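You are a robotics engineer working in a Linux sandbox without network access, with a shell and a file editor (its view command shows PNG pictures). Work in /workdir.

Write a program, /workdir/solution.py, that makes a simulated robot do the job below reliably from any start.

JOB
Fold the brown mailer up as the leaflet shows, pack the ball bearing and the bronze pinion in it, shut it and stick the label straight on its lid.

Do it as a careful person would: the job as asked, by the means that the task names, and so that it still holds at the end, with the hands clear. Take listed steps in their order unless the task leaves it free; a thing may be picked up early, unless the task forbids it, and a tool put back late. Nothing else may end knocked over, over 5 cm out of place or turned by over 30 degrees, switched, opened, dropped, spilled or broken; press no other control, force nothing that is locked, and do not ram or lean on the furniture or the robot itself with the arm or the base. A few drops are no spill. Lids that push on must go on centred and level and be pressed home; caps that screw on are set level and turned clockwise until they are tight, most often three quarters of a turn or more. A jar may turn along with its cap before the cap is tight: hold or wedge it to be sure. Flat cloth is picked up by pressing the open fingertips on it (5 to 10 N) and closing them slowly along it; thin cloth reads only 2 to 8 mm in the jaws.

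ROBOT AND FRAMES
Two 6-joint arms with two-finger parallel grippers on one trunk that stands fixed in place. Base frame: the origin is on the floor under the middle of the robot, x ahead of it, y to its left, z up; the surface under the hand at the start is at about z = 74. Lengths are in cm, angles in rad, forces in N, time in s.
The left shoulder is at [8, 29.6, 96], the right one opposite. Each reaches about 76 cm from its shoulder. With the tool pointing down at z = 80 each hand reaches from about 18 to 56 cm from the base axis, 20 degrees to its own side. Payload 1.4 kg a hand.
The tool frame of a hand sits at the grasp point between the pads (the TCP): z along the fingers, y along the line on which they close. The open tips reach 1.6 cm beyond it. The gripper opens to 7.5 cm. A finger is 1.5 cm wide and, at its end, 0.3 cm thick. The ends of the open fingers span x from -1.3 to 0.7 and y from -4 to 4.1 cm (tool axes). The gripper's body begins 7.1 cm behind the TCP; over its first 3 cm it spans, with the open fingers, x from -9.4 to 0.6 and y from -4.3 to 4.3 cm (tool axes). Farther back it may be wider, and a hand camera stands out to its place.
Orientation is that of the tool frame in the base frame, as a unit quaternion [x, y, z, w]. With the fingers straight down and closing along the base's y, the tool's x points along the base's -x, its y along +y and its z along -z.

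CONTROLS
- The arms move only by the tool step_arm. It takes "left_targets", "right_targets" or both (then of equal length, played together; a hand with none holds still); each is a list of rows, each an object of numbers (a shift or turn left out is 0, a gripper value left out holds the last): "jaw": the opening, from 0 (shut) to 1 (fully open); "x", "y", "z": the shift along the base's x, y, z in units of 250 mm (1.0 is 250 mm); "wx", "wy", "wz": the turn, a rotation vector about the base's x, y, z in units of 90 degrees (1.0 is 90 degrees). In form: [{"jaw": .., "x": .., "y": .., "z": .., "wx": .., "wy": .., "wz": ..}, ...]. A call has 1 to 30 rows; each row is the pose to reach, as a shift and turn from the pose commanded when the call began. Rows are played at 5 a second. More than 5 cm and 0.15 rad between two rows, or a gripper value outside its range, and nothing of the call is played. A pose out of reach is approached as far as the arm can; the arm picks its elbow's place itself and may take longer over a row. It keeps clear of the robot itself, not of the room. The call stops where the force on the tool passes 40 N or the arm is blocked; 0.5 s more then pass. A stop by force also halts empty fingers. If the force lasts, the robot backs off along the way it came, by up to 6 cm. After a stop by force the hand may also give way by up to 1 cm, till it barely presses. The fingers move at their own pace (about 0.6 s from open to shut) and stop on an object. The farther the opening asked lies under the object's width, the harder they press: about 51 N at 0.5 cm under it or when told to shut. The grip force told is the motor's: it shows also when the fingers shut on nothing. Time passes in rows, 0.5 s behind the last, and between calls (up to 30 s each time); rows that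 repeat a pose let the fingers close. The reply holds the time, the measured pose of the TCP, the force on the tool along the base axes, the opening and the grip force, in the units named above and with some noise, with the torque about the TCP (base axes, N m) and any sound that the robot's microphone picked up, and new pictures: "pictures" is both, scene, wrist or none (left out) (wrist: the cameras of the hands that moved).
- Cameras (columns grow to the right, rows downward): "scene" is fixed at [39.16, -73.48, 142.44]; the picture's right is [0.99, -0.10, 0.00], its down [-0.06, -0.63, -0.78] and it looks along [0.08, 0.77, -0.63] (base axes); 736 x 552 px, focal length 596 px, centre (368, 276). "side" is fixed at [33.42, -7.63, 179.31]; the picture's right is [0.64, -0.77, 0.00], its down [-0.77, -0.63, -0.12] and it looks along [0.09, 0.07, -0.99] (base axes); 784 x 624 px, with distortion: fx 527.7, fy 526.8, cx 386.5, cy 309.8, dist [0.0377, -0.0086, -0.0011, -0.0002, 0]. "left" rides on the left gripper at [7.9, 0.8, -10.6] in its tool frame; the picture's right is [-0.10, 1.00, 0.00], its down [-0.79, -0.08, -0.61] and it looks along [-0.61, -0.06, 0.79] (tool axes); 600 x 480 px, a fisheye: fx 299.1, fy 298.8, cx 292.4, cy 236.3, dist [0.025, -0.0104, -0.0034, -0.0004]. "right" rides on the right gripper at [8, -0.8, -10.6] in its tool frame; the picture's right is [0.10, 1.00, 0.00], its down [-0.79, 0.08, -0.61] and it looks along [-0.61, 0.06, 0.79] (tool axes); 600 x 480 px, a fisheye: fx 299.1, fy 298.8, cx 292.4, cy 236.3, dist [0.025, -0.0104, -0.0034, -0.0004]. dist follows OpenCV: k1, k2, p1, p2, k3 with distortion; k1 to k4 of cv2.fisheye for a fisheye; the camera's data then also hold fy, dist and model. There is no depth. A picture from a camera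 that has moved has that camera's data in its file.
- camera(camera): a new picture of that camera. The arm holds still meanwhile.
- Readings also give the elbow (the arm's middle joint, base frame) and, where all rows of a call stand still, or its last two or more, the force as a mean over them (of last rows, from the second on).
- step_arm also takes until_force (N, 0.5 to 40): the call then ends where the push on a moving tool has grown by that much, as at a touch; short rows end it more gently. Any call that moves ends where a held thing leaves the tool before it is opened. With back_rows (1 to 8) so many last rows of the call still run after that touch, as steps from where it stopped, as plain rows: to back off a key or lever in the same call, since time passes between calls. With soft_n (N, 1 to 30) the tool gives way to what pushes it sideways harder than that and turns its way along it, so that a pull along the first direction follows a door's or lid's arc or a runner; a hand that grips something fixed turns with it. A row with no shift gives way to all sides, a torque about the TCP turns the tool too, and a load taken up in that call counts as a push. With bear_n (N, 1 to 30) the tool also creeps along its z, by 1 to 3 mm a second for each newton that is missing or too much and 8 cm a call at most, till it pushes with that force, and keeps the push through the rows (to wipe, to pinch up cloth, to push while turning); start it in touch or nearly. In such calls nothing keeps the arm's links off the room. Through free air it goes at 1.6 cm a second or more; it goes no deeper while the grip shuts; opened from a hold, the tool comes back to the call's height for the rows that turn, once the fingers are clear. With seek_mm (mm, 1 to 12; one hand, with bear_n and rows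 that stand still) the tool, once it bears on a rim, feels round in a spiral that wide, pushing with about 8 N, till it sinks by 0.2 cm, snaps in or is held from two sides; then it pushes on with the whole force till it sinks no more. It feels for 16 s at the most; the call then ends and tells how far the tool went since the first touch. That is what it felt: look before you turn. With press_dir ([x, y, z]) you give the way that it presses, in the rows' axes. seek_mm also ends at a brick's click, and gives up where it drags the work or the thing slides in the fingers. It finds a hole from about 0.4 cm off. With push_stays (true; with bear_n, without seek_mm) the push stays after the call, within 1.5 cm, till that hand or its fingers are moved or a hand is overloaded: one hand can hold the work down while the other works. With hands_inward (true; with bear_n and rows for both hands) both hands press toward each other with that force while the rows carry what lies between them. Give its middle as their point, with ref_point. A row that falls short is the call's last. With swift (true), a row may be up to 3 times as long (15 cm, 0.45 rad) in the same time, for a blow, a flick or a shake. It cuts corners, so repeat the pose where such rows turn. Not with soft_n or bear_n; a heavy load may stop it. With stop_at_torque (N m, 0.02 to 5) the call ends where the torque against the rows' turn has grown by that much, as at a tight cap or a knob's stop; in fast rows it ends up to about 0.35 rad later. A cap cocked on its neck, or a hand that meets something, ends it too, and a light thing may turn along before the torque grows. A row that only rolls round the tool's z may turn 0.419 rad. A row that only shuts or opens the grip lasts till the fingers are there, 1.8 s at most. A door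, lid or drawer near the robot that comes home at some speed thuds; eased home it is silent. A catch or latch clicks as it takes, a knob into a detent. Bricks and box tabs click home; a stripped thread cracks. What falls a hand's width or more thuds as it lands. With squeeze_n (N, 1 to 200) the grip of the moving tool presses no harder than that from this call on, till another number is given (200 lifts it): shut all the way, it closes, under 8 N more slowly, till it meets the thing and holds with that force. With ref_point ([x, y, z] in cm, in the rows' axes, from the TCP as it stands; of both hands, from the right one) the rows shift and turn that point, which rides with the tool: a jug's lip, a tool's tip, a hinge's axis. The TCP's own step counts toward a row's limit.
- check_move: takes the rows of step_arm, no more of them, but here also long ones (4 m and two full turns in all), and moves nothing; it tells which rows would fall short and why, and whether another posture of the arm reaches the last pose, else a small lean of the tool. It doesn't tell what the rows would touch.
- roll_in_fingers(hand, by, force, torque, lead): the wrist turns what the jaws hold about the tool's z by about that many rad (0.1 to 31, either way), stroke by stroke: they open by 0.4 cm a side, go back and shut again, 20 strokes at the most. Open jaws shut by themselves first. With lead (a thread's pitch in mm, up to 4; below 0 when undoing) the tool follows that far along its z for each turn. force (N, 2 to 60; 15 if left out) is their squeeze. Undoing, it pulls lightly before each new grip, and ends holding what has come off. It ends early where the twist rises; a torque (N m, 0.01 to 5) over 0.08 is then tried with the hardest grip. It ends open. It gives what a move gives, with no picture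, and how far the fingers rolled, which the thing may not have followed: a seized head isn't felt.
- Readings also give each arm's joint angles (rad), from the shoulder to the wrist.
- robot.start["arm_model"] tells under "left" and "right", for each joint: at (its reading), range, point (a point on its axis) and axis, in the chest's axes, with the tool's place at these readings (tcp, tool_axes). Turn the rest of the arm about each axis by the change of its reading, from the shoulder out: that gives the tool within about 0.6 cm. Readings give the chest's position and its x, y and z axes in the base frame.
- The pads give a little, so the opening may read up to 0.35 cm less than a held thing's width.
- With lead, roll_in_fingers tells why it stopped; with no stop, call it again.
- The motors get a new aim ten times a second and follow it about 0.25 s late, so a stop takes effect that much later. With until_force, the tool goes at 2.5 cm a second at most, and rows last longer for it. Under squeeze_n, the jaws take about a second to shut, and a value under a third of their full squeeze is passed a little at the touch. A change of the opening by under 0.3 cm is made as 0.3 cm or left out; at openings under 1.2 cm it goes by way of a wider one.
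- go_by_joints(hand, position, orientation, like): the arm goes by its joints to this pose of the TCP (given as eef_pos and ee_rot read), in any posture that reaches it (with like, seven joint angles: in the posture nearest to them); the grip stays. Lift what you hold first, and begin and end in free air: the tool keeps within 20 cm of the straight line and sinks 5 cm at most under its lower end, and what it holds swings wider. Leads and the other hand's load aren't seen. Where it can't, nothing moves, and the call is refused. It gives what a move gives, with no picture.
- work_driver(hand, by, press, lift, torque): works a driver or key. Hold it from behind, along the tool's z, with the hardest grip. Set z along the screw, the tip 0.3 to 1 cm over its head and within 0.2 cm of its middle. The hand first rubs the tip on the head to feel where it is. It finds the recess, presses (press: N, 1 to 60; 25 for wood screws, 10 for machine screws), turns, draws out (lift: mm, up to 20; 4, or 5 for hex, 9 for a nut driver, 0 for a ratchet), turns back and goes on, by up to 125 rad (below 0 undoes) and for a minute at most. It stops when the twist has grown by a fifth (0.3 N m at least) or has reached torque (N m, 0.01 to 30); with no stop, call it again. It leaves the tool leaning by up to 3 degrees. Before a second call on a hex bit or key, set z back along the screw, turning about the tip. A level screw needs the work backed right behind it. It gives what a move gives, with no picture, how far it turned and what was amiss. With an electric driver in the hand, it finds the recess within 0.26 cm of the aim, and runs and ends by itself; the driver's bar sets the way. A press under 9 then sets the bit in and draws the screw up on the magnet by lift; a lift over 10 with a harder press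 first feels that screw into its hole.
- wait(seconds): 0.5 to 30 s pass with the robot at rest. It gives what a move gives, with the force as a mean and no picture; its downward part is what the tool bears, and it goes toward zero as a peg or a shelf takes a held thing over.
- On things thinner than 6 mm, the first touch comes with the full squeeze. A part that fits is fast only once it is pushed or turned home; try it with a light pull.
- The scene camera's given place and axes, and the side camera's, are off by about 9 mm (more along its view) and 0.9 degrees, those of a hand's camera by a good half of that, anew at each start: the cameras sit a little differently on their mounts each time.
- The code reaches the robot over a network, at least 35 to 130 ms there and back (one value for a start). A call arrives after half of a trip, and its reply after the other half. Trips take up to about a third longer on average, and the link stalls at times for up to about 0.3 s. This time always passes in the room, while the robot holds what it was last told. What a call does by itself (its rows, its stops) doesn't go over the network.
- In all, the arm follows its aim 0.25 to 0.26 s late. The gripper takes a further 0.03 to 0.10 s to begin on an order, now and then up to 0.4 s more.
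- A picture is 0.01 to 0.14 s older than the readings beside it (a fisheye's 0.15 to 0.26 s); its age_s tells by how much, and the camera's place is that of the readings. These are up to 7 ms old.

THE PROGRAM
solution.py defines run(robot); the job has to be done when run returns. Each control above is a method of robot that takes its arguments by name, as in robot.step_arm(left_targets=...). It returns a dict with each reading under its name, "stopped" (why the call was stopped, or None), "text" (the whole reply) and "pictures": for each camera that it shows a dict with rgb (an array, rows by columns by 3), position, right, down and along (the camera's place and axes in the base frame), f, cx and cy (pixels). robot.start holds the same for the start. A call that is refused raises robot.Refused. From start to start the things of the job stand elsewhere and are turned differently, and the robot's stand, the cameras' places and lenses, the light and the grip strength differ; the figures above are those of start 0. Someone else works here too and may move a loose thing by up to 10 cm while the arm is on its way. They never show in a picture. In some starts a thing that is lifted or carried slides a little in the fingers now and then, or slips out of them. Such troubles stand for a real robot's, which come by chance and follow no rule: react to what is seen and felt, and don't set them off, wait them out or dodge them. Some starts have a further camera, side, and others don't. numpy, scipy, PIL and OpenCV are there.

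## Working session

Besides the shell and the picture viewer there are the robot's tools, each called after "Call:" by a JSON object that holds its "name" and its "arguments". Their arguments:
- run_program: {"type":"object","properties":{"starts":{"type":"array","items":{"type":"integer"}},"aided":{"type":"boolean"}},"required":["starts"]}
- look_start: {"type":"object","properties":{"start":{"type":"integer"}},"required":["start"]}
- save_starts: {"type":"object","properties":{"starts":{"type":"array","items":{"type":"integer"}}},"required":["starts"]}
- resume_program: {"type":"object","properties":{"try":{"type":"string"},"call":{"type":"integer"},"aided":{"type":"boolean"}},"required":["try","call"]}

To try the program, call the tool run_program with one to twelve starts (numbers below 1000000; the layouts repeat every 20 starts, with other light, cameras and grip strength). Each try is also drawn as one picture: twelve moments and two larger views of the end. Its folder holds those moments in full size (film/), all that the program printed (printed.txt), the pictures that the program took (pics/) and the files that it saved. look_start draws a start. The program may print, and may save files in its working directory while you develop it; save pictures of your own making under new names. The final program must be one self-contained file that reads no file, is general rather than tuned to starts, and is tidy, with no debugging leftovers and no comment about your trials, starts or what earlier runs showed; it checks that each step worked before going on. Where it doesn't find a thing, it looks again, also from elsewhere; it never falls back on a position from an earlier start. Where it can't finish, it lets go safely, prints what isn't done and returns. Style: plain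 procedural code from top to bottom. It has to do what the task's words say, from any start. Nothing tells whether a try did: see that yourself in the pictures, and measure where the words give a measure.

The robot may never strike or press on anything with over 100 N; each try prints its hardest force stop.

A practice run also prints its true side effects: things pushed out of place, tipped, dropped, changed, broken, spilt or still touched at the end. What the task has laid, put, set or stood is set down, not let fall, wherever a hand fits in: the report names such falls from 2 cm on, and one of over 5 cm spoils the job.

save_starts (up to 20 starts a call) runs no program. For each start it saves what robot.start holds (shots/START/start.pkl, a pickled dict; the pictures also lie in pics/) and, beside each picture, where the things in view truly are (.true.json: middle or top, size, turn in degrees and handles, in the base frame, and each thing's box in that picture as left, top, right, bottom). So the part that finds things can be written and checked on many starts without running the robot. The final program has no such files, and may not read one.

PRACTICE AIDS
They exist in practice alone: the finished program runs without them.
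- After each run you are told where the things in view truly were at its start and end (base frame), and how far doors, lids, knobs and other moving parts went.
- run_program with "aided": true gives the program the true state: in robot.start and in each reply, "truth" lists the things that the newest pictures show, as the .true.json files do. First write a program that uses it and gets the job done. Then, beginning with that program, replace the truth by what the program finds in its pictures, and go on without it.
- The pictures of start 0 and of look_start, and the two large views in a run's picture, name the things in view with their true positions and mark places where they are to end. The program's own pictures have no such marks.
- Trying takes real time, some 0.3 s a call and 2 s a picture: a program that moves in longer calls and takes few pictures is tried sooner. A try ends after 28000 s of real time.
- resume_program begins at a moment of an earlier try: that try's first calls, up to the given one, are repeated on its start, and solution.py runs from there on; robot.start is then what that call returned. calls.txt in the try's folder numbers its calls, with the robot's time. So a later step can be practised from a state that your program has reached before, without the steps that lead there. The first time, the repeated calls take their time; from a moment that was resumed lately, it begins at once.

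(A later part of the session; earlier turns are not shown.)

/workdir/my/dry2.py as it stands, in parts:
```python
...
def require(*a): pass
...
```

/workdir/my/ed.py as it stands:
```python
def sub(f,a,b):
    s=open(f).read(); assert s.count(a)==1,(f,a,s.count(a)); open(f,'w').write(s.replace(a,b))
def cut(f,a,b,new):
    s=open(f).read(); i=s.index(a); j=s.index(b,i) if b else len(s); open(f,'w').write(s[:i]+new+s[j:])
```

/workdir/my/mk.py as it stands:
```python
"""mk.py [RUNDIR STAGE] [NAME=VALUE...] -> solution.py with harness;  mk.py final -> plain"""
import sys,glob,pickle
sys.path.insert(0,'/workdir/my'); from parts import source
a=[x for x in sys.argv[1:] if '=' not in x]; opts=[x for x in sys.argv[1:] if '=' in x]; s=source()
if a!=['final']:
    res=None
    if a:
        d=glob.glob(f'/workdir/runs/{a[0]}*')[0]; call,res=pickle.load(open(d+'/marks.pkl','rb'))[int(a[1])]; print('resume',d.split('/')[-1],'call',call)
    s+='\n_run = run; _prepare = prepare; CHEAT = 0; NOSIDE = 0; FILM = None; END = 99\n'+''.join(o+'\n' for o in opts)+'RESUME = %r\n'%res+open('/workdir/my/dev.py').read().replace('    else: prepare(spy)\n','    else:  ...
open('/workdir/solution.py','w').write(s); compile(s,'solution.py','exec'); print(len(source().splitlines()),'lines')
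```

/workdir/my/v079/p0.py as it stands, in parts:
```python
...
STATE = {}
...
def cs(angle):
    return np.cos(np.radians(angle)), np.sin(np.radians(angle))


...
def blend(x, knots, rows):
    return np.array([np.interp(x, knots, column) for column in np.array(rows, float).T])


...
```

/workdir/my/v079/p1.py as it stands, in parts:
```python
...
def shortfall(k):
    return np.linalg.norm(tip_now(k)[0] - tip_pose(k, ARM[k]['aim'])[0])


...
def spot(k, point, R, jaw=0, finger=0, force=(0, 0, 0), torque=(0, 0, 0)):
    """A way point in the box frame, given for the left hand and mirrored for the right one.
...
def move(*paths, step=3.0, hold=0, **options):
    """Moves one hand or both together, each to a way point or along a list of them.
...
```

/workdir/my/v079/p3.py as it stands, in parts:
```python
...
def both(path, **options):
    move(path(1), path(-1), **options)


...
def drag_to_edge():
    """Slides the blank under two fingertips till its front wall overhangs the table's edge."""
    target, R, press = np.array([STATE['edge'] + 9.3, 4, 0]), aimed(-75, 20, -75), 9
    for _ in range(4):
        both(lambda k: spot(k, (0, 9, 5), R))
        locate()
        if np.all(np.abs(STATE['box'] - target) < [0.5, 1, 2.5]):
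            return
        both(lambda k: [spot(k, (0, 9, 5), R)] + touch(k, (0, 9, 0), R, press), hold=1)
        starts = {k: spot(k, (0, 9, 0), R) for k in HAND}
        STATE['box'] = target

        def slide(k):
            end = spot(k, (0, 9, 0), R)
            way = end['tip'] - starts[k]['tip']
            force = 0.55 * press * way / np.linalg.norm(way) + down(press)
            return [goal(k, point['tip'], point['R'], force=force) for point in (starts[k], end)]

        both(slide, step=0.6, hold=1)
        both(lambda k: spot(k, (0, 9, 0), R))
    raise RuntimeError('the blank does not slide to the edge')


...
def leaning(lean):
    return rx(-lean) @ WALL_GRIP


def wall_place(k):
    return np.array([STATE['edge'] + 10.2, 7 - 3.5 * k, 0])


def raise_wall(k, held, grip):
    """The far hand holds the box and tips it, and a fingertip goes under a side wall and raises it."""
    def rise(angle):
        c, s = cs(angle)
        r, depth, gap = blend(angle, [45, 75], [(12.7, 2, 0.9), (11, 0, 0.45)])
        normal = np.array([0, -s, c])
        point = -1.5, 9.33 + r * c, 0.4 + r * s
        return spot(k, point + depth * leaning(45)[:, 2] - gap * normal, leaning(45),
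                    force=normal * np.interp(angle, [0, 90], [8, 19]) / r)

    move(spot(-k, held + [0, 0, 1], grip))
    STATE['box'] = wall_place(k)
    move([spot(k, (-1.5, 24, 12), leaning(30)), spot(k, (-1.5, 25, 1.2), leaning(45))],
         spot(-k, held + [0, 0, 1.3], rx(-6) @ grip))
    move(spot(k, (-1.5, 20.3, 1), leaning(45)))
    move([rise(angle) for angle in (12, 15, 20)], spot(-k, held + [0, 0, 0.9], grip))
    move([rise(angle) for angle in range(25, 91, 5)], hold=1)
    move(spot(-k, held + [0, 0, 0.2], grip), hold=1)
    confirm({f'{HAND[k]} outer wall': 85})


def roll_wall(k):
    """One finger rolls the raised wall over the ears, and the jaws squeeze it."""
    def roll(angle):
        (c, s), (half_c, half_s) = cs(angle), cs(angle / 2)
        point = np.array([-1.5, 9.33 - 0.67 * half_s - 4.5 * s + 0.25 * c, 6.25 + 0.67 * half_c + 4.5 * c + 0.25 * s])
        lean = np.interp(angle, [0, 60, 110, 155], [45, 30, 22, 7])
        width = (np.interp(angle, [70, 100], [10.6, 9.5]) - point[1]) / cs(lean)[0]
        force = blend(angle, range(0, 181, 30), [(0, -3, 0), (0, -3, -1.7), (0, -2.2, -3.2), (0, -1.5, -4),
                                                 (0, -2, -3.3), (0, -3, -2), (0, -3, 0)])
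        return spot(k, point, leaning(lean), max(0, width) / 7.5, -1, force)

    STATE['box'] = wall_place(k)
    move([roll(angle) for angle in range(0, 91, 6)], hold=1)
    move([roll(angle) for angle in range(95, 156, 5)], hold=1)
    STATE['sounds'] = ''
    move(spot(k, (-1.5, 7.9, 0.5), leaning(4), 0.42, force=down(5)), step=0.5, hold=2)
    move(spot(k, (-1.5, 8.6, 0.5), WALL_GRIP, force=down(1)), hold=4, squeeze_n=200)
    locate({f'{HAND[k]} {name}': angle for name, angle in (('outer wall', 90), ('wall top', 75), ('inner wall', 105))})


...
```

View /workdir/my/a.png

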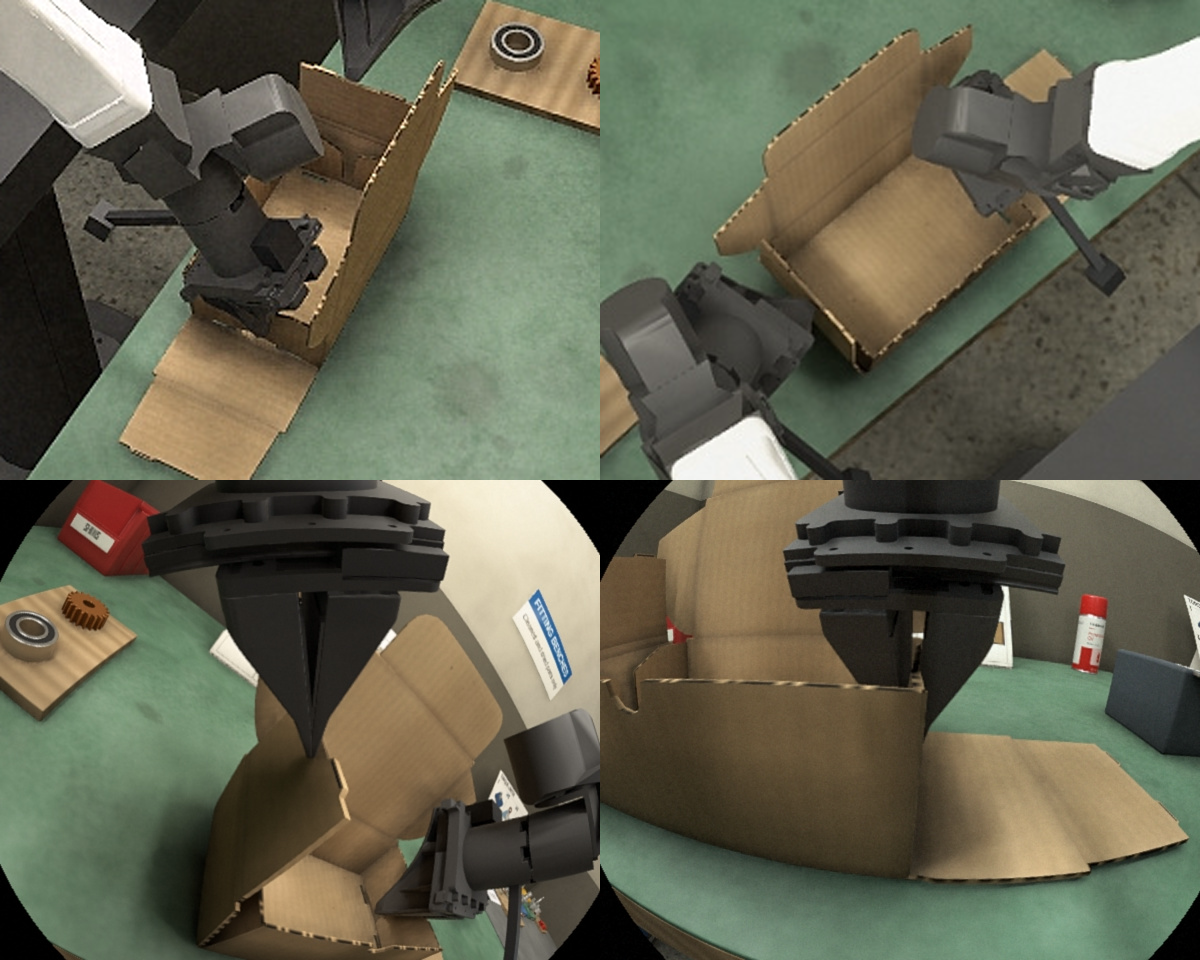

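Call:
{"name": "resume_program", "arguments": {"try": "079_start1021", "call": 249, "aided": true}}

```text
start 1021: the program ran to its end; ended at 426 s after 34 calls; force stops 2, the hardest at 44 N; side effects: none; picture: runs/080_start1021/film.png
truly, at the start (base frame, cm): brown mailer middle [42.1, 0.8, 74.1], turned -86.0 degrees; ball bearing middle [44.6, 33.2, 76.0], turned -86.0 degrees; brown mailer inside top [42.5, 0.8, 74.3], turned -86.0 degrees; bronze pinion middle [54.6, 33.9, 76.0], turned -86.0 degrees; label middle [44.1, -33.3, 81.5], turned -90.0 degrees; brown mailer right front ear middle [34.1, -11.4, 74.1], turned to -0.0 degrees (shut 90.0, open 0.0); brown mailer front wall middle [33.2, 0.2, 74.1], turned to 0.0 degrees (shut 90.0, open 0.0); brown mailer right outer wall middle [42.9, -11.6, 74.1], turned to -0.0 degrees (shut 90.0, open 0.0); brown mailer right wall top middle [43.1, -15.0, 74.1], turned to 0.0 degrees (shut 90.0, open 0.0); brown mailer right inner wall middle [43.4, -18.3, 74.1], turned to 0.0 degrees (shut 90.0, open 0.0); brown mailer left front ear middle [32.5, 11.8, 74.1], turned to -0.0 degrees (shut 90.0, open 0.0); brown mailer right back ear middle [51.7, -10.2, 74.1], turned to 0.0 degrees (shut 90.0, open 0.0); brown mailer left outer wall middle [41.3, 13.1, 74.1], turned to -0.0 degrees (shut 90.0, open 0.0); brown mailer back wall middle [51.0, 1.4, 74.1], turned to -0.0 degrees (shut 90.0, open 0.0); brown mailer left wall top middle [41.1, 16.5, 74.1], turned to 0.0 degrees (shut 90.0, open 0.0); label feeder middle [48.6, -33.3, 77.7], turned -90.0 degrees
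truly, at the end (base frame, cm): brown mailer middle [37.6, 2.0, 74.2], turned -89.0 degrees; ball bearing middle [44.6, 33.2, 76.0], turned -86.0 degrees; brown mailer inside top [38.0, 2.0, 74.3], turned -89.0 degrees; bronze pinion middle [54.6, 33.9, 76.0], turned -86.0 degrees; label middle [44.1, -33.3, 81.5], turned -90.0 degrees; brown mailer left inner wall middle [37.5, 17.7, 81.4], turned to 1.3 degrees (shut 90.0, open 0.0); brown mailer left lid wing middle [44.6, 12.5, 86.0], turned to 0.0 degrees (shut 90.0, open 0.0); brown mailer left wall top middle [37.5, 16.0, 78.5], turned to 17.0 degrees (shut 90.0, open 0.0); brown mailer right lid wing middle [44.8, -8.4, 86.0], turned to 0.1 degrees (shut 90.0, open 0.0); brown mailer right inner wall middle [37.8, -17.1, 74.2], turned to 0.2 degrees (shut 90.0, open 0.0); label feeder middle [48.6, -33.3, 77.7], turned -90.0 degrees; brown mailer left outer wall middle [37.5, 13.6, 76.2], turned to 41.7 degrees (shut 90.0, open 0.0); brown mailer right wall top middle [37.8, -13.8, 74.2], turned to -0.1 degrees (shut 90.0, open 0.0); parts board middle [49.6, 33.5, 74.6], turned -86.0 degrees; brown mailer left front ear middle [33.8, 11.2, 77.4], turned to 83.8 degrees (shut 90.0, open 0.0); brown mailer left back ear middle [41.1, 11.3, 77.3], turned to 83.8 degrees (shut 90.0, open 0.0)
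truly, parts that move: brown mailer right front ear turns from 90 (shut) to 0 (open) degrees: -0 at the start, -76.8 to 162.8 on the way, 86.7 at the end; brown mailer front wall turns from 90 (shut) to 0 (open) degrees: 0 at the start, 0 to 160.9 on the way, 82.4 at the end; brown mailer right outer wall turns from 90 (shut) to 0 (open) degrees: -0 at the start, -0 to 2.1 on the way, 0 at the end; brown mailer right wall top turns from 90 (shut) to 0 (open) degrees: 0 at the start, -0.3 to 0 on the way, -0.1 at the end; brown mailer right inner wall turns from 90 (shut) to 0 (open) degrees: 0 at the start, 0 to 0.3 on the way, 0.2 at the end; brown mailer left front ear turns from 90 (shut) to 0 (open) degrees: -0 at the start, -76.8 to 161.3 on the way, 83.8 at the end; brown mailer right back ear turns from 90 (shut) to 0 (open) degrees: 0 at the start, -28.3 to 166.4 on the way, 86 at the end; brown mailer left outer wall turns from 90 (shut) to 0 (open) degrees: -0 at the start, -0 to 84.7 on the way, 41.7 at the end
Could not fold the left wall: the arm stopped (stopped in row 7 (left hand): the force on the tool passed its limit at 42 N (the readings are from after the stop); the commanded pose is now the measured one).
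Not done: fold the left wall, raise the right wall, fold the right wall, pack the ball bearing, pack the bronze pinion, crease the wings, fold the wings, fold the tuck flap, shut the lid, peel the label, stick the label on
```

```bash
cd /workdir/my && grep -v ^sf ../runs/080_start1021/full.txt | sed 's/ z\[[^]]*\]//g; s/  */ /g' | cut -c1-200 | head -18; ls ../runs/080_start1021/pics | head -5; for d in ../runs/07[79]_*; do grep 'seen low' -B1 $d/full.txt | head -1 | sed 's/.*ERR//' | cut -c1-120; done
```

```text
== 7 fold the left wall @ 249
250 l F[-2 2 4] w2.15 g1 ltip[-0.7 10.1 11.9] [36.6 2.7 2.5] t0 rfe=93 FR=86 lfe=89 rbe=93 low=85 BA=84 lwt=7 liw=7 lbe=84
251 l F[-2 2 0] w3.35 g0 ltip[-0.7 9.9 10.7] [36.6 2.7 2.5] t0 low=78 lwt=3 liw=3 lbe=88
252 l F[-2 2 1] w4.41 g1 ltip[-0.8 9.6 9.8] [36.6 2.7 2.5] t0 lfe=88 low=76
253 l F[-4 2 0] w5.23 g0 ltip[-1 9.6 8.8] [36.6 2.7 2.5] t0 low=72 lbe=86
254 l F[-1 2 2] w5.93 g0 ltip[-1.2 9.4 8 ] [36.6 2.7 2.5] t0 low=68 lwt=1 liw=1
255 l F[-2 2 1] w6.54 g0 ltip[-1.5 9.3 6.6] [36.6 2.7 2.5] t0 low=61 lbe=84
256 l F[-3 3 4] w6.54 g0 ltip[-1.5 9.3 6 ] [36.6 2.7 2.5] t0 low=59
257 l F[-3 6 9] w6.27 g1 ltip[-1.5 9.9 5.4] [36.6 2.7 2.5] t0 low=53 lwt=7 liw=7
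258 l F[-3 8 10] w5.62 g1 ltip[-1.4 10.7 4.7] [36.7 2.5 2.5] t0 low=47 lwt=13 liw=12
259 l F[-2 8 8] w5.37 g2 ltip[-1.4 11.5 3.8] [36.7 2.4 2.5] t0 lfe=82 low=38 lwt=23 liw=13
260 l F[-4 10 14] w5.06 g5 ltip[-1.4 11.4 3.8] [36.7 2.4 2.5] t0 lfe=81 low=40 lwt=27 liw=10
261 l F[-4 10 18] w4.63 g8 ltip[-1.4 11.2 3.9] [36.8 2.4 2.5] t0 low=43 lwt=36 liw=0
262 l F[-5 8 20] w4.19 g19 ltip[-1.4 11.1 4.1] [36.8 2.4 2.5] t1 FR=85 lfe=82 low=48 lwt=38 liw=-4
263 l F[0 0 3] w3.04 g6 stopped: stopped in row 4 (left hand): the held thing left the tool; the commanded pose is now the measured one ltip[-1.5 10.7 4.9] [36.8 2.4 1.5] t1 FR=83 lfe=84 low=62 lwt=25
264 l F[-11 13 34] w3.15 g11 r F[-2 -2 4] w0.2 g55 ltip[-1.6 10.6 4.3] rtip[ 0.9 -8.5 1.5] [36.8 2.3 1.5] t1 low=61 lwt=28
265 l F[0 0 9] w3.17 g10 stopped: stopped in row 2 (left hand): the force on the tool passed its limit at 44 N (the readings are from after the stop); the commanded pose is now the measured one ltip[-
266 l F[0 0 6] w3.15 g8 r F[ 0 -1 2] w0.2 g54 stopped: stopped in row 7 (left hand): the force on the tool passed its limit at 42 N (the readings are from after the stop); the commanded pose is now th
286_right.json
286_right.png
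287_scene.json
287_scene.png
288_scene.json
 [-0.   0.  -0.3] [36.6  2.7  2.5] t0 rfe=93 rbe=93 low=79 lwt=6 liw=6 | BA:85/84 low:83/79
 [-0.1  0.1  0. ] [37.5  2.9  0.7] t1 rfe=91 rbe=91 low=82 liw=6 lwt=7 | BA:85/84 low:89/82
 [-0.1 -0.2 -0.5] [36.7  2.9  2.9] t0 rfe=93 low=82 rbe=93 lwt=6 liw=5 | BA:85/84 low:87/82
 [-0.1 -0.   0.5] [37.6  2.6  2.1] t0 rfe=93 rbe=93 liw=6 lwt=6 low=82 | BA:85/85
 [-0.  -0.   0.4] [38.1  2.7  1.7] t0 rfe=93 lfe=88 low=82 lwt=6 liw=6 rbe=92 | BA:84/84 low:87/82
 [-0.  -0.1  0. ] [37.6  2.7  3. ] t1 rfe=93 rbe=93 low=81 liw=6 lwt=7 | BA:85/84
 [ 0.  0. -0.] [38.3  2.7  2.8] t1 rfe=94 lfe=89 low=82 lwt=6 liw=6 rbe=93 | BA:87/86 low:87/82
 [-0.  -0.   0.1] [38.5  2.9  2.3] t0 rfe=93 low=81 rbe=92 lwt=7 liw=6 | BA:86/85 low:88/81
```

```bash
cd /workdir/my && cat > e4.py <<'EOF'
from ed import *
cut('p3.py','def roll_wall(k):','    STATE[\'sounds\'] = \'\'','''def roll_wall(k):
    """The finger rolls the wall on over the ears, and the jaws squeeze it."""
    move([rolling(k, angle) for angle in range(95, 156, 5)], hold=1)
''')
sub('p3.py','def raise_wall(k, held, grip):\n    """The far hand holds the box and tips it, and a fingertip goes under a side wall and raises it."""','''def rolling(k, angle):
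    """A way point where one finger bends the raised wall's upper half inward; the other stays outside."""
    (c, s), (half_c, half_s), r = cs(angle), cs(angle / 2), np.interp(angle, [20, 70], [3.6, 4.5])
    point = np.array([-1.5, 9.33 - 0.67 * half_s - r * s + 0.25 * c, 6.25 + 0.67 * half_c + r * c + 0.25 * s])
    lean = np.interp(angle, [0, 60, 110, 155], [45, 30, 22, 7])
    width = (np.interp(angle, [0, 40, 70, 100], [9.5, 10.6, 10.6, 9.5]) - point[1]) / cs(lean)[0]
    force = blend(angle, range(0, 181, 30), [(0, -3.4, 0), (0, -3.4, -2), (0, -2.2, -3.2), (0, -1.5, -4),
                                             (0, -2, -3.3), (0, -3, -2), (0, -3, 0)])
    return spot(k, point, leaning(lean), max(0, width) / 7.5, -1, force)


def raise_wall(k, held, grip):
    """The far hand holds and tips the box; a fingertip goes under a side wall, raises it and bends it in."""''')
sub('p3.py',"(11, 0, 0.45)]","(10.1, 0, 0.45)]")
sub('p3.py',"outer wall': 85})\n","""outer wall': 85})
    STATE['box'] = wall_place(k)
    move([rolling(k, angle) for angle in range(0, 91, 6)], hold=1)
    require(shortfall(k) < 1.4, 'the finger slipped off the wall')
""")
sub('p3.py',"    for _ in range(4):\n        both(lambda k: spot(k, (0, 9, 5), R))","    for friction in (0.5, 0.4, 0.3, 0.55, 0.4):\n        both(lambda k: spot(k, (0, 9, 5), R))")
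sub('p3.py',"force = 0.55 * press","force = friction * press")
EOF
python3 e4.py; python3 dry2.py 1 "usecal(2)"; for d in ../runs/07[79]_*; do awk '/^== 1 /{p=1} /^== 2/{p=0} p&&/box/' $d/full.txt | sed 's/.*box //; s/ moved.*//; s/  */ /g' | tr '\n' ' '; echo; done; python3 mk.py 079_start1021 6 'FILM=(6,7,4)' END=10
```

```text
1 crease the back wall right table -6.5 58 plate
1 crease the back wall left platform 2.0 62 fm
2 fold the front wall right table -3.9 65 plate
9 fold the right wall right table -0.6 165 plate
16 peel the label right feeder 0.5 235 fp row 4 [ 41.2 -33.3  82.9] [ 48.7 -33.3  77.7]
calls 257
[ 42. 3.3 -29.9] [ 38. 3.4 -11. ] [37.5 4.2 -0.1] [37.4 4.4 -0.5] 
[42.6 1.8 -9.3] [36.7 3.8 -2.5] [36.6 3.9 -2.5] 
[ 42.8 2.3 -11.8] [36.5 3.9 -4.2] [36.4 4.1 0.9] [36.3 4.4 0.9] 
[42.6 0.3 19.2] [38. 3.6 1.2] [38. 3.7 1.2] 
[43.5 2.8 5.8] [36.5 3.8 2.4] [36.5 3.9 2.4] 
[ 43.6 1.6 -17.8] [37.8 3.9 -6.3] [37.5 4.3 -0.5] [37.5 4.5 -0.6] 
[42.3 1.4 15.1] [36.7 4. 2.4] [36.6 4.2 2. ] 
[42.2 3.3 -3.7] [39.9 4.7 -0.3] [39. 4.8 -0.8] [36.6 3.9 -0.5] [36.6 4. -0.6] 
[41.3 1.3 4.5] [36.4 3.7 2.6] [36.7 4.4 -3. ] [36.2 3.9 2.8] [36.6 3.9 -0.1] [36.5 3.9 -0.1] [36.5 3.9 -0.1] 
[42.3 -0.6 6.7] [36.7 3.6 -0.9] [36.5 3.4 -0.7] 
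[43.5 2.8 5.9] [36.5 3.8 2.4] [36.4 3.7 2.4] 
[ 45.4 3.9 -23.9] [37.3 3.9 -6.9] [37.2 4.2 1.2] [37.1 4.1 1. ] 
[ 45.3 4.5 -17.3] [38.8 4.2 -7.3] [38. 3.9 -2.2] [37.9 3.8 -2.3] 
[ 45.1 4.3 -19. ] [37.6 4. -5.3] [37.4 4.2 -0. ] [37.4 4.1 -0. ] 
[ 45.9 6.8 -14.2] [38.7 4.3 -3.1] [38.3 4. -0.6] [38.3 4. -0.6] 
[45.8 0.8 15.2] [38.8 3.6 3.3] [38.3 3.9 1.1] [38.2 3.8 1.1] 
resume 079_start1021 call 222
1403 lines
```

```bash
cd /workdir/my && sed -i 's/for friction in (0.5, 0.4, 0.3, 0.55, 0.4)/for friction in (0.55, 0.48, 0.36, 0.48, 0.3, 0.55)/' p3.py; python3 mk.py 079_start1021 6 'FILM=(6,7,3)' END=10
```

```text
resume 079_start1021 call 222
1403 lines
```

Call:
{"name": "resume_program", "arguments": {"try": "079_start1021", "call": 222, "aided": true}}

```text
start 1021: the program ran to its end; ended at 632 s after 262 calls; force stops 0; side effects: none; picture: runs/081_start1021/film.png
truly, at the start (base frame, cm): brown mailer middle [42.1, 0.8, 74.1], turned -86.0 degrees; ball bearing middle [44.6, 33.2, 76.0], turned -86.0 degrees; brown mailer inside top [42.5, 0.8, 74.3], turned -86.0 degrees; bronze pinion middle [54.6, 33.9, 76.0], turned -86.0 degrees; label middle [44.1, -33.3, 81.5], turned -90.0 degrees; brown mailer right front ear middle [34.1, -11.4, 74.1], turned to -0.0 degrees (shut 90.0, open 0.0); brown mailer front wall middle [33.2, 0.2, 74.1], turned to 0.0 degrees (shut 90.0, open 0.0); brown mailer right outer wall middle [42.9, -11.6, 74.1], turned to -0.0 degrees (shut 90.0, open 0.0); brown mailer right wall top middle [43.1, -15.0, 74.1], turned to 0.0 degrees (shut 90.0, open 0.0); brown mailer right inner wall middle [43.4, -18.3, 74.1], turned to 0.0 degrees (shut 90.0, open 0.0); brown mailer left front ear middle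 [32.5, 11.8, 74.1], turned to -0.0 degrees (shut 90.0, open 0.0); brown mailer right back ear middle [51.7, -10.2, 74.1], turned to 0.0 degrees (shut 90.0, open 0.0); brown mailer left outer wall middle [41.3, 13.1, 74.1], turned to -0.0 degrees (shut 90.0, open 0.0); brown mailer back wall middle [51.0, 1.4, 74.1], turned to -0.0 degrees (shut 90.0, open 0.0); brown mailer left wall top middle [41.1, 16.5, 74.1], turned to 0.0 degrees (shut 90.0, open 0.0); label feeder middle [48.6, -33.3, 77.7], turned -90.0 degrees
truly, at the end (base frame, cm): brown mailer middle [41.5, 3.3, 74.1], turned -91.0 degrees; ball bearing middle [44.6, 33.3, 76.0], turned -86.0 degrees; brown mailer inside top [41.9, 3.3, 74.3], turned -91.0 degrees; bronze pinion middle [54.6, 34.0, 76.0], turned -86.0 degrees; label middle [44.1, -33.3, 81.5], turned -90.0 degrees; brown mailer left lid wing middle [47.8, 13.7, 86.1], turned to 0.0 degrees (shut 90.0, open 0.0); brown mailer right lid wing middle [47.6, -7.2, 86.1], turned to -0.5 degrees (shut 90.0, open 0.0); brown mailer left wall top middle [41.6, 12.3, 80.3], turned to 83.7 degrees (shut 90.0, open 0.0); brown mailer right wall top middle [41.5, -5.8, 80.3], turned to 90.0 degrees (shut 90.0, open 0.0); brown mailer right outer wall middle [41.5, -6.1, 77.2], turned to 89.5 degrees (shut 90.0, open 0.0); brown mailer left outer wall middle [41.6, 12.6, 77.2], turned to 89.6 degrees (shut 90.0, open 0.0); brown mailer left inner wall middle [41.6, 11.9, 77.3], turned to 95.6 degrees (shut 90.0, open 0.0); brown mailer right inner wall middle [41.5, -5.4, 77.3], turned to 89.3 degrees (shut 90.0, open 0.0); brown mailer tuck flap middle [47.8, 3.2, 94.4], turned to -0.0 degrees (shut 90.0, open 0.0); brown mailer lid middle [47.7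, 3.2, 86.0], turned to -0.3 degrees (shut 90.0, open 0.0); parts board middle [49.6, 33.6, 74.6], turned -86.0 degrees
truly, parts that move: brown mailer right front ear turns from 90 (shut) to 0 (open) degrees: -0 at the start, -76.8 to 162.8 on the way, 89.5 at the end; brown mailer front wall turns from 90 (shut) to 0 (open) degrees: 0 at the start, 0 to 160.9 on the way, 89.1 at the end; brown mailer right outer wall turns from 90 (shut) to 0 (open) degrees: -0 at the start, -0 to 90.3 on the way, 89.5 at the end; brown mailer right wall top turns from 90 (shut) to 0 (open) degrees: 0 at the start, -0.3 to 99.2 on the way, 90 at the end; brown mailer right inner wall turns from 90 (shut) to 0 (open) degrees: 0 at the start, 0 to 106.4 on the way, 89.3 at the end; brown mailer left front ear turns from 90 (shut) to 0 (open) degrees: -0 at the start, -76.8 to 161.3 on the way, 89.5 at the end; brown mailer right back ear turns from 90 (shut) to 0 (open) degrees: 0 at the start, -28.3 to 166.4 on the way, 89.5 at the end; brown mailer left outer wall turns from 90 (shut) to 0 (open) degrees: -0 at the start, -0 to 90.4 on the way, 89.6 at the end
Could not raise the left wall: the left outer wall did not stay folded.
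Could not raise the left wall: the left outer wall did not stay folded.
```

```bash
cd /workdir/my && grep -v ^sf ../runs/081_start1021/full.txt | sed 's/ z\[[^]]*\]//g; s/  */ /g' | cut -c1-170 | awk '/low=[4-9]/{p=1} p' | grep -E 'lwt|low|liw|heard|==|stop|END' | head -50
```

```text
388 l F[ 1 2 -1] w0.0 g42 ltip[-2.6 16.8 8.7] [37.8 3.6 -3.5] t1 low=42
389 l F[ 2 1 -1] w0.0 g43 ltip[-2.4 14.1 10.3] [37.6 3.4 -2.5] t0 rfe=88 rbe=88 low=59 liw=7
390 l F[ 1 2 -1] w0.0 g42 ltip[-0.9 12 11.1] [36.9 2.9 1.5] t0 rfe=93 rbe=93 low=72 lwt=6 liw=5 lbe=86
391 l F[ 2 2 -1] w0.0 g42 ltip[-0.8 10.5 11.3] [36.8 2.8 2.5] t0 low=81 lbe=88
 seen low 85 want 85 true 81
397 l F[-2 1 -1] w1.46 g0 ltip[-0.8 9.6 11.1] [36.7 2.8 2.5] t0 lfe=89 low=89 lbe=89
398 l F[-2 2 2] w3.55 g0 ltip[-0.9 9.5 9.7] [36.7 2.8 2.5] t0 rfe=94 low=90 lwt=10 liw=9
399 l F[-3 3 2] w5.25 g0 ltip[-0.9 8.9 8.8] [36.7 2.8 2.5] t0 lwt=24 liw=13
400 l F[-1 2 2] w6.41 g0 ltip[-0.9 8.5 7.7] [36.7 2.7 2.5] t0 rbe=94 lwt=40
401 l F[-2 0 2] w6.14 g1 ltip[-0.9 7.7 6 ] [36.7 2.8 2.5] t0 lwt=68
== 7 fold the left wall @ 401
402 l F[-1 1 2] w5.68 g1 ltip[-1 7.5 5 ] [36.7 2.8 2.5] t0 FR=86 lwt=84 liw=12
403 l F[-3 2 4] w5.1 g0 ltip[-0.9 7.3 4.4] [36.7 2.9 2.5] t0 lwt=91 liw=17
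404 l F[-3 3 4] w4.04 g1 ltip[-0.8 7.4 3.8] [36.7 2.9 2.5] t0 liw=33
405 l F[-3 4 4] w3.0 g2 ltip[-0.6 7.9 3.1] [36.7 2.8 2.5] t0 lwt=92 liw=54
406 l F[0 0 3] w2.98 g0 ltip[-0.6 7.9 1.5] [36.7 3.1 2.5] t0 rfe=93 rbe=92 liw=65
407 l F[-1 0 2] w2.96 g1 ltip[-1.2 7.9 0.5] [36.8 3.5 1.5] t0 rfe=91 rbe=91 liw=68
408 l F[-1 2 0] w0.87 g31 ltip[-1.2 9 0.7] [36.9 3.6 1.5] t1 lwt=70 liw=110
 @412 box [36.8 3.4 1.2] moved [-0.6 -0.1 1.2] n344 ERR [-0. -0.1 -0.3] [36.9 3.6 1.5] t1 | lwt:75/70 liw:105/110
413 l F[ 2 -1 -1] w1.47 g0 ltip[-3.1 8.8 1.3] [37.4 3.9 -1.5] t1 rfe=88 rbe=88 liw=107
416 l F[-1 0 1] w1.05 g6 ltip[2.1 9 2.3] [37.6 4. -2.5] t1 liw=110
417 l F[-1 1 7] w0.97 g9 ltip[2.1 8.9 1.9] [37.6 4. -2.5] t0 lwt=79 liw=101
419 l F[ 0 -1 11] w0.97 g8 heard: click, click ltip[1.9 9 1.5] [37.6 4. -2.5] t0 
421 l F[ 2 -1 16] w1.36 g0 ltip[1.8 8.9 1.1] [37.5 4.1 -2.5] t1 low=90 lwt=85 liw=94
 @427 box [37.4 3.9 -2.5] moved [ 0.5 0.5 -3.7] n310 ERR [-0. -0.2 0. ] [37.4 4.2 -2.5] t0 | lwt:90/85 liw:89/94
 @435 box [37.4 4.1 -2.3] moved [0. 0.1 0.2] n544 ERR [-0.1 -0.1 0.2] [37.5 4.2 -2.5] t0 | lwt:91/85 liw:89/94
== 8 raise the right wall @ 435
 @442 box [37.4 4.3 -2.3] moved [-0. 0.2 -0.1] n499 ERR [-0.1 -0. 0.2] [37.5 4.3 -2.5] t0 | low:94/90 lwt:91/85 liw:89/95
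 @452 box [37.3 11.2 0.6] moved [-0.1 0.7 0.6] n354 ERR [-0. -0.1 0.1] [37.3 11.3 0.5] t1 rfe=89 row=83 rwt=6 riw=5 rbe=89 liw=95 | lwt:90/85 liw:89/95 row:88/83
== 9 fold the right wall @ 453
 @460 box [37.5 11. 0.3] moved [0.1 0.5 0.3] n341 ERR [-0.1 -0.1 -0.2] [37.6 11.1 0.5] t1 row=90 rwt=74 riw=106 | lwt:90/85 liw:89/95
463 r F[2 0 1] w0.95 g3 heard: click, click
 @474 box [37.5 10.9 0.5] moved [-0. -0.1 0.2] n287 ERR [-0.1 -0.1 0. ] [37.6 11. 0.5] t1 FR=89 rwt=91 riw=88 BA=89 | lwt:90/85 liw:89/96
 @484 box [40.7 3.7 0.2] moved [-0.3 0.2 0.2] n660 ERR [ 0. -0. 0.7] [40.7 3.8 -0.5] t0 rwt=90 riw=89 lwt=84 | lwt:91/84 liw:89/96
END [40.7 3.8 -0.5] t0 
```

```bash
cd /workdir/my && grep -v ^sf ../runs/081_start1021/full.txt | sed 's/ z\[[^]]*\]//g; s/  */ /g' | cut -c1-170 | awk '/@/{n++} n>=1&&n<=2' | head -34
```

```text
== 6 raise the left wall @ 222
223 l F[3 1 1] w4.04 g0 ltip[-4.2 15.4 14.3] [36.4 3.9 -0.5] t0 rfe=87 FR=86 lfe=88 rbe=86 BA=64 lbe=84
224 l F[0 2 0] w4.34 g0 ltip[-4.2 14.8 13.6] [36.4 3.9 -0.5] t0 
225 l F[ 4 -2 0] w4.34 g0 ltip[-4.5 12.8 13.1] [36.4 3.9 -0.5] t0 
226 l F[-3 0 0] w4.34 g0 ltip[-5.3 9.5 11.5] [36.4 3.9 -0.5] t0 
227 l F[-1 1 0] w4.34 g0 ltip[-6.3 5.7 10 ] [36.4 3.9 -0.5] t0 
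228 l F[-3 1 2] w4.34 g0 ltip[-6.8 4.4 3.4] [36.4 3.9 -0.5] t0 
229 l F[0 0 2] w0.23 g55 ltip[-6.1 4.5 3.3] [35.8 3.9 0.5] t0 
230 l F[-1 0 12] w0.23 g55 ltip[-6.3 4.7 3.1] [35.8 3.9 0.5] t0 
231 r F[3 1 0] w4.43 g0 rtip[ -3.3 -14.9 13.4] [35.8 3.9 0.5] t0 
232 r F[ 0 -1 1] w4.13 g0 rtip[ -2.6 -14.2 12.7] [35.8 3.9 0.5] t0 
233 r F[-2 -1 0] w4.13 g0 rtip[ -1.9 -13.2 11.9] [35.8 3.9 0.5] t0 
234 r F[-3 -3 0] w3.83 g0 rtip[ -1.4 -12.1 11.4] [35.8 3.9 0.5] t0 
235 r F[-1 -1 1] w3.83 g0 rtip[ -0.7 -11.1 10.9] [35.8 3.9 0.5] t0 
236 r F[1 0 1] w3.83 g0 rtip[ 4.8 -9.1 4.3] [35.8 3.9 0.5] t0 
237 r F[0 1 0] w0.21 g55 rtip[ 5 -8.9 4.4] [35.8 3.9 -0.5] t0 rbe=90
238 r F[0 2 3] w0.2 g55 rtip[ 4.4 -9.1 4.2] [35.8 3.9 -0.5] t0 BA=75
239 r F[0 1 2] w0.2 g55 rtip[ 3.6 -9.1 3.7] [35.8 3.9 -0.5] t0 BA=87
240 r F[-1 -1 5] w0.21 g55 rtip[ 3.1 -9.1 3.5] [35.8 3.9 -0.5] t1 FR=88 BA=92
241 r F[-1 0 0] w0.2 g55 rtip[ 3.6 -9.2 3.9] [35.8 3.9 0.5] t0 BA=86
242 r F[-2 0 -1] w2.2 g0 rtip[ 3.4 -9.1 3.7] [35.8 3.9 0.5] t0 rbe=86 BA=85
243 r F[-2 -1 1] w2.2 g0 rtip[ 1.1 -9.1 1.1] [35.8 3.9 0.5] t0 
244 r F[-3 1 2] w0.21 g54 rtip[ 1.2 -9 1 ] [35.8 3.9 -0.5] t0 rfe=90 rbe=90
245 r F[-2 0 1] w0.21 g55 rtip[ 1.2 -9 1 ] [35.8 3.9 -0.5] t0 
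246 l F[-1 1 2] w0.23 g54 ltip[-6.3 4.4 3.3] [35.8 3.9 -0.5] t0 
247 l F[0 1 0] w3.74 g0 ltip[-6.4 4.5 3 ] [35.8 3.9 -0.5] t0 
248 l F[ 0 0 -2] w3.74 g0 ltip[-5.8 7.6 9 ] [35.8 3.9 -0.5] t0 
249 l F[ 0 1 -2] w3.74 g0 ltip[-3.9 16.2 14.6] [35.8 3.9 -0.5] t0 
 @253 box [35.8 3.9 -0.2] moved [-0.5 0. 0. ] n485 ERR [-0. 0. 0.3] [35.8 3.9 -0.5] t0 | BA:85/84
254 r F[ 2 2 -3] w0.21 g55 rtip[ 1.1 -9.1 2.1] [35.7 4.3 -3.5] t4 rfe=87 rbe=87 BA=80
255 l F[2 1 1] w2.98 g0 r F[ 1 1 -2] w0.21 g55 ltip[-5.8 16.9 14 ] rtip[ 1.3 -9.7 2.1] [36.4 4.1 -6.5] t5 rfe=82 rbe=84
256 l F[ 1 -1 1] w2.27 g0 r F[-1 0 -1] w0.21 g55 ltip[-5.6 18.5 13.6] rtip[ 1.2 -9.7 2 ] [36.8 4.1 -7.5] t5 rfe=80 row=1 rbe=82
257 l F[-2 -1 2] w1.48 g0 r F[ 1 2 -1] w0.21 g55 ltip[-6.5 20 12.9] rtip[ 1.3 -9.6 2.1] [37.3 4. -9.5] t5 rfe=78 rbe=81
258 l F[ 1 -1 1] w0.75 g0 r F[ 2 2 -2] w0.21 g55 ltip[-6.7 21.3 12.7] rtip[ 1.3 -9.8 2.2] [ 37.8 4. -10.5] t5 rfe=77 rbe=80
```

```bash
cd /workdir/my && for d in ../runs/079_*; do echo $d | sed 's/.*start//' | tr '\n' ' '; awk '/^sf/{last=$2" "$NF} /^== /{printf "%s:%s | ", $2, last}' $d/full.txt | sed 's/[lr]0\.//g'; echo; done; awk '/^== 1/{p=1} /^== 6/{p=0} p' ../runs/079_start1021/full.txt | sed 's/ F\[[^]]*\]//g; s/ w[0-9.]* g[0-9]*//g; s/  @.*//' | tr '\n' ' ' | cut -c1-2500;  grep -v ^sf ../runs/081_start1021/full.txt | sed 's/ z\[[^]]*\]//g; s/  */ /g' | cut -c1-170 | sed -n 40,62p
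```

```text
1021 0: | 1:6 1 | 1:9 1 | 2:9 2 | 3:7 2 | 4:8 3 | 5:6 2 | 6:8 2 | 7:9 6 | 
2042 0: | 1:3 2 | 2:4 3 | 3:3 2 | 4:1 4 | 5:1 2 | 6:1 3 | 7:4 4 | 8:1 2 | 9:6 4 | 10:3 1 | 11:2 1 | 12:2 2 | 13:1 1 | 14:3 3 | 15:1 3 | 16:2 3 | 17:1 1 | 
27 0: | 1:2 3 | 2:3 2 | 3:3 3 | 4:4 2 | 5:2 3 | 6:2 1 | 7:4 4 | 8:2 1 | 9:4 4 | 10:1 2 | 11:2 2 | 12:1 2 | 13:1 2 | 14:2 2 | 15:1 2 | 16:2 2 | 17:2 2 | 
3066 0: | 1:1 1 | 2:2 2 | 3:1 2 | 4:2 2 | 5:1 1 | 6:1 1 | 7:5 5 | 8:1 1 | 9:4 5 | 10:1 @resolved | 11:1 1 | 12:1 2 | 13:1 1 | 14:1 1 | 15:1 1 | 16:0 1 | 17:2 1 | 
4088 0: | 1:1 1 | 2:2 4 | 3:1 2 | 4:4 2 | 5:2 2 | 6:2 2 | 7:3 5 | 8:1 2 | 9:3 1 | 10:1 1 | 11:2 2 | 12:1 2 | 13:4 3 | 14:1 2 | 15:2 1 | 16:3 2 | 17:3 1 | 
5109 0: | 1:1 4 | 2:3 2 | 3:1 2 | 4:4 1 | 5:4 2 | 6:2 1 | 7:5 5 | 8:2 1 | 9:3 4 | 10:3 1 | 11:2 1 | 12:1 3 | 13:2 2 | 14:2 2 | 15:1 2 | 16:3 2 | 17:1 1 | 
6130 0: | 1:2 1 | 2:1 3 | 3:1 2 | 4:1 2 | 5:1 1 | 6:2 2 | 7:5 4 | 8:1 1 | 9:5 2 | 10:1 2 | 11:1 2 | 12:0 2 | 13:1 3 | 14:1 1 | 15:1 2 | 16:1 3 | 17:2 1 | 
7151 0: | 1:1 1 | 2:3 2 | 3:1 2 | 4:3 2 | 5:1 1 | 6:1 1 | 7:4 4 | 8:2 2 | 9:4 4 | 10:1 1 | 11:2 1 | 12:2 1 | 13:3 1 | 14:1 1 | 15:2 1 | 16:1 1 | 17:2 0 | 
== 1 crease the back wall @ 103 104 l r sf l0.6 r0.2  109 l r sf l0.7 r0.2 110 l r sf l2.2 r1.1 111 l r sf l1.8 r0.9 112 l r sf l0.6 r0.2  117 l r sf l0.8 r0.3 118 l r sf l1.3 r0.7 119 l r sf l0.7 r0.5 120 l r sf l0.7 r0.2  125 l r sf l0.7 r0.3 126 l r sf l1.9 r0.6 127 l r sf l1.2 r0.2 128 l r sf l0.5 r0.2  133 l r sf l0.8 r0.2 134 l r sf l0.9 r0.6 135 l r sf l0.6 r0.3   FAILED RuntimeError('the blank does not slide to the edge') 136 l sf l0.6 r0.3 137 l sf l0.9 r0.3 138 r sf l0.9 r0.4 139 r sf l0.9 r0.1  == 1 crease the back wall @ 143 144 l r sf l0.7 r0.2  149 l r sf l0.7 r0.3 150 r sf l0.7 r1.0 151 l sf l0.4 r1.0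 152 l sf l0.9 r1.1 153 l sf l1.0 r1.1 154 l r sf l0.9 r0.3 155 r sf l0.9 r0.2    seen BA 15 want 15 true 16 == 2 fold the front wall @ 159 160 l r sf l1.0 r0.3 161 r sf l1.0 r1.0 162 l sf l0.6 r1.1 163 l 164 l sf l2.2 r1.1 165 l sf l1.3 r1.1 166 l sf l0.7 r1.1 167 l r sf l0.7 r0.2    seen FR 93 want 87 true 88 == 3 fold the back wall @ 171 172 l r sf l0.7 r0.1 173 l r sf l0.6 r1.3 174 l sf l0.4 r1.3 175 l sf l1.0 r1.3 176 l sf l2.3 r1.3 177 l sf l1.8 r1.3 178 l sf l1.8 r1.3 179 l sf l0.8 r1.4 180 r sf l0.8 r0.3    seen BA 85 want 85 true 84 == 4 fold the left ears @ 184 185 r sf l0.8 r0.3 186 r sf l0.8 r0.4 187 r sf l0.8 r0.7 188 l sf l0.5 r0.8 189 l sf l0.7 r0.8 190 l sf l1.7 r0.8 191 l sf l0.6 r0.8 192 l sf l0.8 r0.7 193 l sf l0.6 r0.7 194 l sf l0.7 r0.7 195 l sf l0.6 r0.7 196 l sf l0.6 r0.7 197 r sf l0.6 r0.4 198 r sf l0.6 r0.4 199 r sf l0.6 r0.2    seen lbe 84 want 87 true 84   seen lfe 90 want 87 true 88 == 5 fold the right ears @ 203 204 l sf l0.6 r0.2 205 l sf l0.5 r0.2 206 l sf l0.7 r0.2 207 r sf l0.7 r0.1 208 r sf l0.7 r0.2 209 r sf l0.7 r1.6 210 r sf l0.7 r0.1 211 r sf l0.7 r0.3 212 r sf l0.7 r0.3 213 r sf l0.7 r0.2 214 r sf l0.7 r0.2 215 r sf l0.7 r0.2 216 l sf l0.6 r0.2 217 l sf l0.6 r0.2 218 l sf l0.8 r0.2    seen rbe 87 want 87 true 86   seen rfe 90 want 87 true 87 
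264 l F[2 1 0] w0.0 g42 ltip[-6.1 14.5 9.2] [ 39.2 4.7 -12.5] t6 
265 l F[1 2 0] w0.0 g42 ltip[-5.8 11.7 10.6] [ 39.2 4.7 -12.5] t6 FR=87
266 l F[ 1 0 -1] w0.0 g42 ltip[-5.9 9 11.1] [ 39.2 4.7 -12.5] t6 
267 l F[1 1 0] w0.0 g42 ltip[-5.4 7.5 11.5] [ 39.2 4.7 -12.5] t6 
268 r F[-2 -3 6] w0.21 g55 rtip[ 1.2 -10 2.3] [ 39.2 4.7 -12.5] t6 
 @272 box [ 39. 4.6 -12.3] moved [ 1.6 1.1 -12.3] n318 ERR [-0.2 -0. 0.2] [ 39.2 4.7 -12.5] t6 | BA:84/79 low:91/0
 seen low 4 want 85 true 0
 FAILED RuntimeError('the left outer wall did not stay folded')
273 l F[ 1 0 -1] w1.1 g0 ltip[-5.8 7.5 12.1] [ 39.2 4.8 -12.5] t6 
274 l F[-1 -1 -1] w1.1 g0 ltip[-8.3 10.6 17.2] [ 39.2 4.8 -12.5] t6 
275 l F[-3 -2 -2] w2.5 g0 ltip[-8.8 13.5 17.7] [ 39.2 4.8 -12.5] t6 
276 l F[-2 0 -1] w4.71 g0 ltip[-9.1 18 19 ] [ 39.2 4.8 -12.5] t6 
277 l F[-1 1 0] w7.5 g0 ltip[-9.6 23.6 20.5] [ 39.2 4.8 -12.5] t6 
278 r F[ 1 0 -1] w1.31 g0 rtip[ 1.7 -10.1 2.4] [ 38.8 4.8 -13.5] t0 BA=76
279 r F[ 1 0 -2] w1.31 g0 rtip[ -0.7 -10.8 8.6] [ 38.8 4.8 -13.5] t0 
280 r F[ 0 1 -1] w2.11 g0 rtip[ -0.1 -13.4 13.9] [ 38.8 4.8 -13.5] t0 
281 r F[2 1 0] w4.41 g0 rtip[ 1.3 -20.6 16.5] [ 38.8 4.8 -13.5] t0 
282 r F[-2 0 -1] w7.5 g0 rtip[ 3.7 -30.8 19.8] [ 38.8 4.8 -13.5] t0 
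 @286 box [ 38.7 4.7 -13.1] moved [-0.2 0.1 -0.8] n690 ERR [-0. -0. 0.4] [ 38.8 4.8 -13.5] t0 | BA:76/76
== 6 raise the left wall @ 286
287 l F[-1 1 1] w6.5 g0 ltip[-7.9 20.5 18.2] [ 38.8 4.8 -13.5] t0 
288 l F[-1 0 1] w5.49 g0 ltip[-6.2 17.5 15.7] [ 38.8 4.8 -13.5] t0 
289 l F[1 0 1] w4.49 g0 ltip[-4.5 14.3 13.4] [ 38.8 4.8 -13.5] t0 
```

```bash
cd /workdir/my && awk '/^== 1/{exit} 1' ../runs/079_start1021/full.txt | sed 's/ F\[[^]]*\]//g; s/ w[0-9.]* g[0-9]*//g; s/  @.*//; s/ r0\.[0-9]//' | head -64 | tr '\n' ' ' | cut -c1-1500; echo; grep -H "FAILED\|stopped\|reach" ../runs/07[4679]_*/full.txt | sed 's/.*runs.//; s/.full.txt//; s/ F\[[^]]*\]//g' | cut -c1-150 | awk '{c[$1]++; if(c[$1]<4)print}' | head -40
```

```text
== 0 find the mailer @ 0 1 l r sf l0.2 @resolved @resolved 4 l sf l0.6 6 l sf l0.6 8 l sf l0.6 10 l sf l0.8 12 l sf l0.6 14 l sf l0.6 16 l sf l0.8 18 l sf l0.4 20 l sf l0.8 22 l sf l0.7 24 l sf l1.0 26 l sf l0.5 28 l sf l0.4 30 l sf l0.7 32 l sf l0.5 34 l sf l0.5 36 l sf l0.5 38 l sf l0.7 40 l sf l0.7 42 l sf l0.6 44 l sf l0.6 46 l sf l0.8 48 l sf l0.7 50 l sf l0.5 52 l sf l0.6 53 r sf l0.6 55 r sf l0.6 57 r sf l0.6 59 r sf l0.6 61 r sf l0.6 63 r 

074_start0:142 l w0.0 g0 stopped: stopped in row 2 (left hand): the force on the tool passed its limit at 40 N (the readings are from after the stop);
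074_start0:  FAILED RuntimeError('the right back ear did not stay folded')
074_start0:  FAILED RuntimeError('the right back ear did not stay folded')
074_start0:  FAILED RuntimeError('the right back ear did not stay folded')
076_start0:262 <l 0.2 0.2 0.6> r w1.3 g0 stopped: stopped in row 3 (right hand): the held thing left the tool; the commanded pose is now the measured 
076_start17:  FAILED RuntimeError('the jaws did not get both wings flat on the lid')
076_start18:140 l w0.0 g45 r w0.0 g44 right hand out of reach, approached as far as the arm can: row 13 (row 13: the arm would meet the robot's body; 
076_start18:  FAILED RuntimeError('the left outer wall did not stay folded')
076_start18:  FAILED RuntimeError('the left outer wall did not stay folded')
076_start18:  FAILED RuntimeError('the left outer wall did not stay folded')
076_start9:222 <r 0.1 0.3 0.9> l w1.19 g0 stopped: stopped in row 2 (left hand): the held thing left the tool; the commanded pose is now the measured 
077_start0:262 r w1.02 g2 stopped: stopped in row 2 (right hand): the held thing left the tool; the commanded pose is now the measured one heard: clic
077_start18:227 l w0.94 g9 stopped: stopped in row 3 (left hand): the held thing left the tool; the commanded pose is now the measured one
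077_start27:  FAILED RuntimeError('the jaws did not get both wings flat on the lid')
077_start27:  FAILED RuntimeError('the jaws did not get both wings flat on the lid')
077_start33:228 l w0.84 g59 stopped: stopped in row 2 (left hand): the held thing left the tool; the commanded pose is now the measured one
077_start36:110 l w0.0 g0 r w0.0 g46 stopped: stopped in row 8 (left hand): the force on the tool passed its limit at 40 N (the readings are from afte
079_start1021:  FAILED RuntimeError('the blank does not slide to the edge')
079_start1021:251 l w3.03 g5 stopped: stopped in row 14 (left hand): the held thing left the tool; the commanded pose is now the measured one
079_start1021:253 l w3.02 g0 stopped: stopped in row 3 (left hand): the force on the tool passed its limit at 44 N (the readings are from after the st
079_start1021:254 l w3.19 g9 r w0.2 g55 stopped: stopped in row 8 (left hand): the force on the tool passed its limit at 44 N (the readings are from a
079_start1021:  FAILED RuntimeError('the arm stopped (stopped in row 8 (left hand): the force on the tool passed its limit at 44 N (the readings are f
079_start3066:263 r w1.27 g0 stopped: stopped in row 3 (right hand): the held thing left the tool; the commanded pose is now the measured one
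079_start5109:342 l w0.0 g42 stopped: stopped in row 5 (left hand): the held thing left the tool; the commanded pose is now the measured one
```

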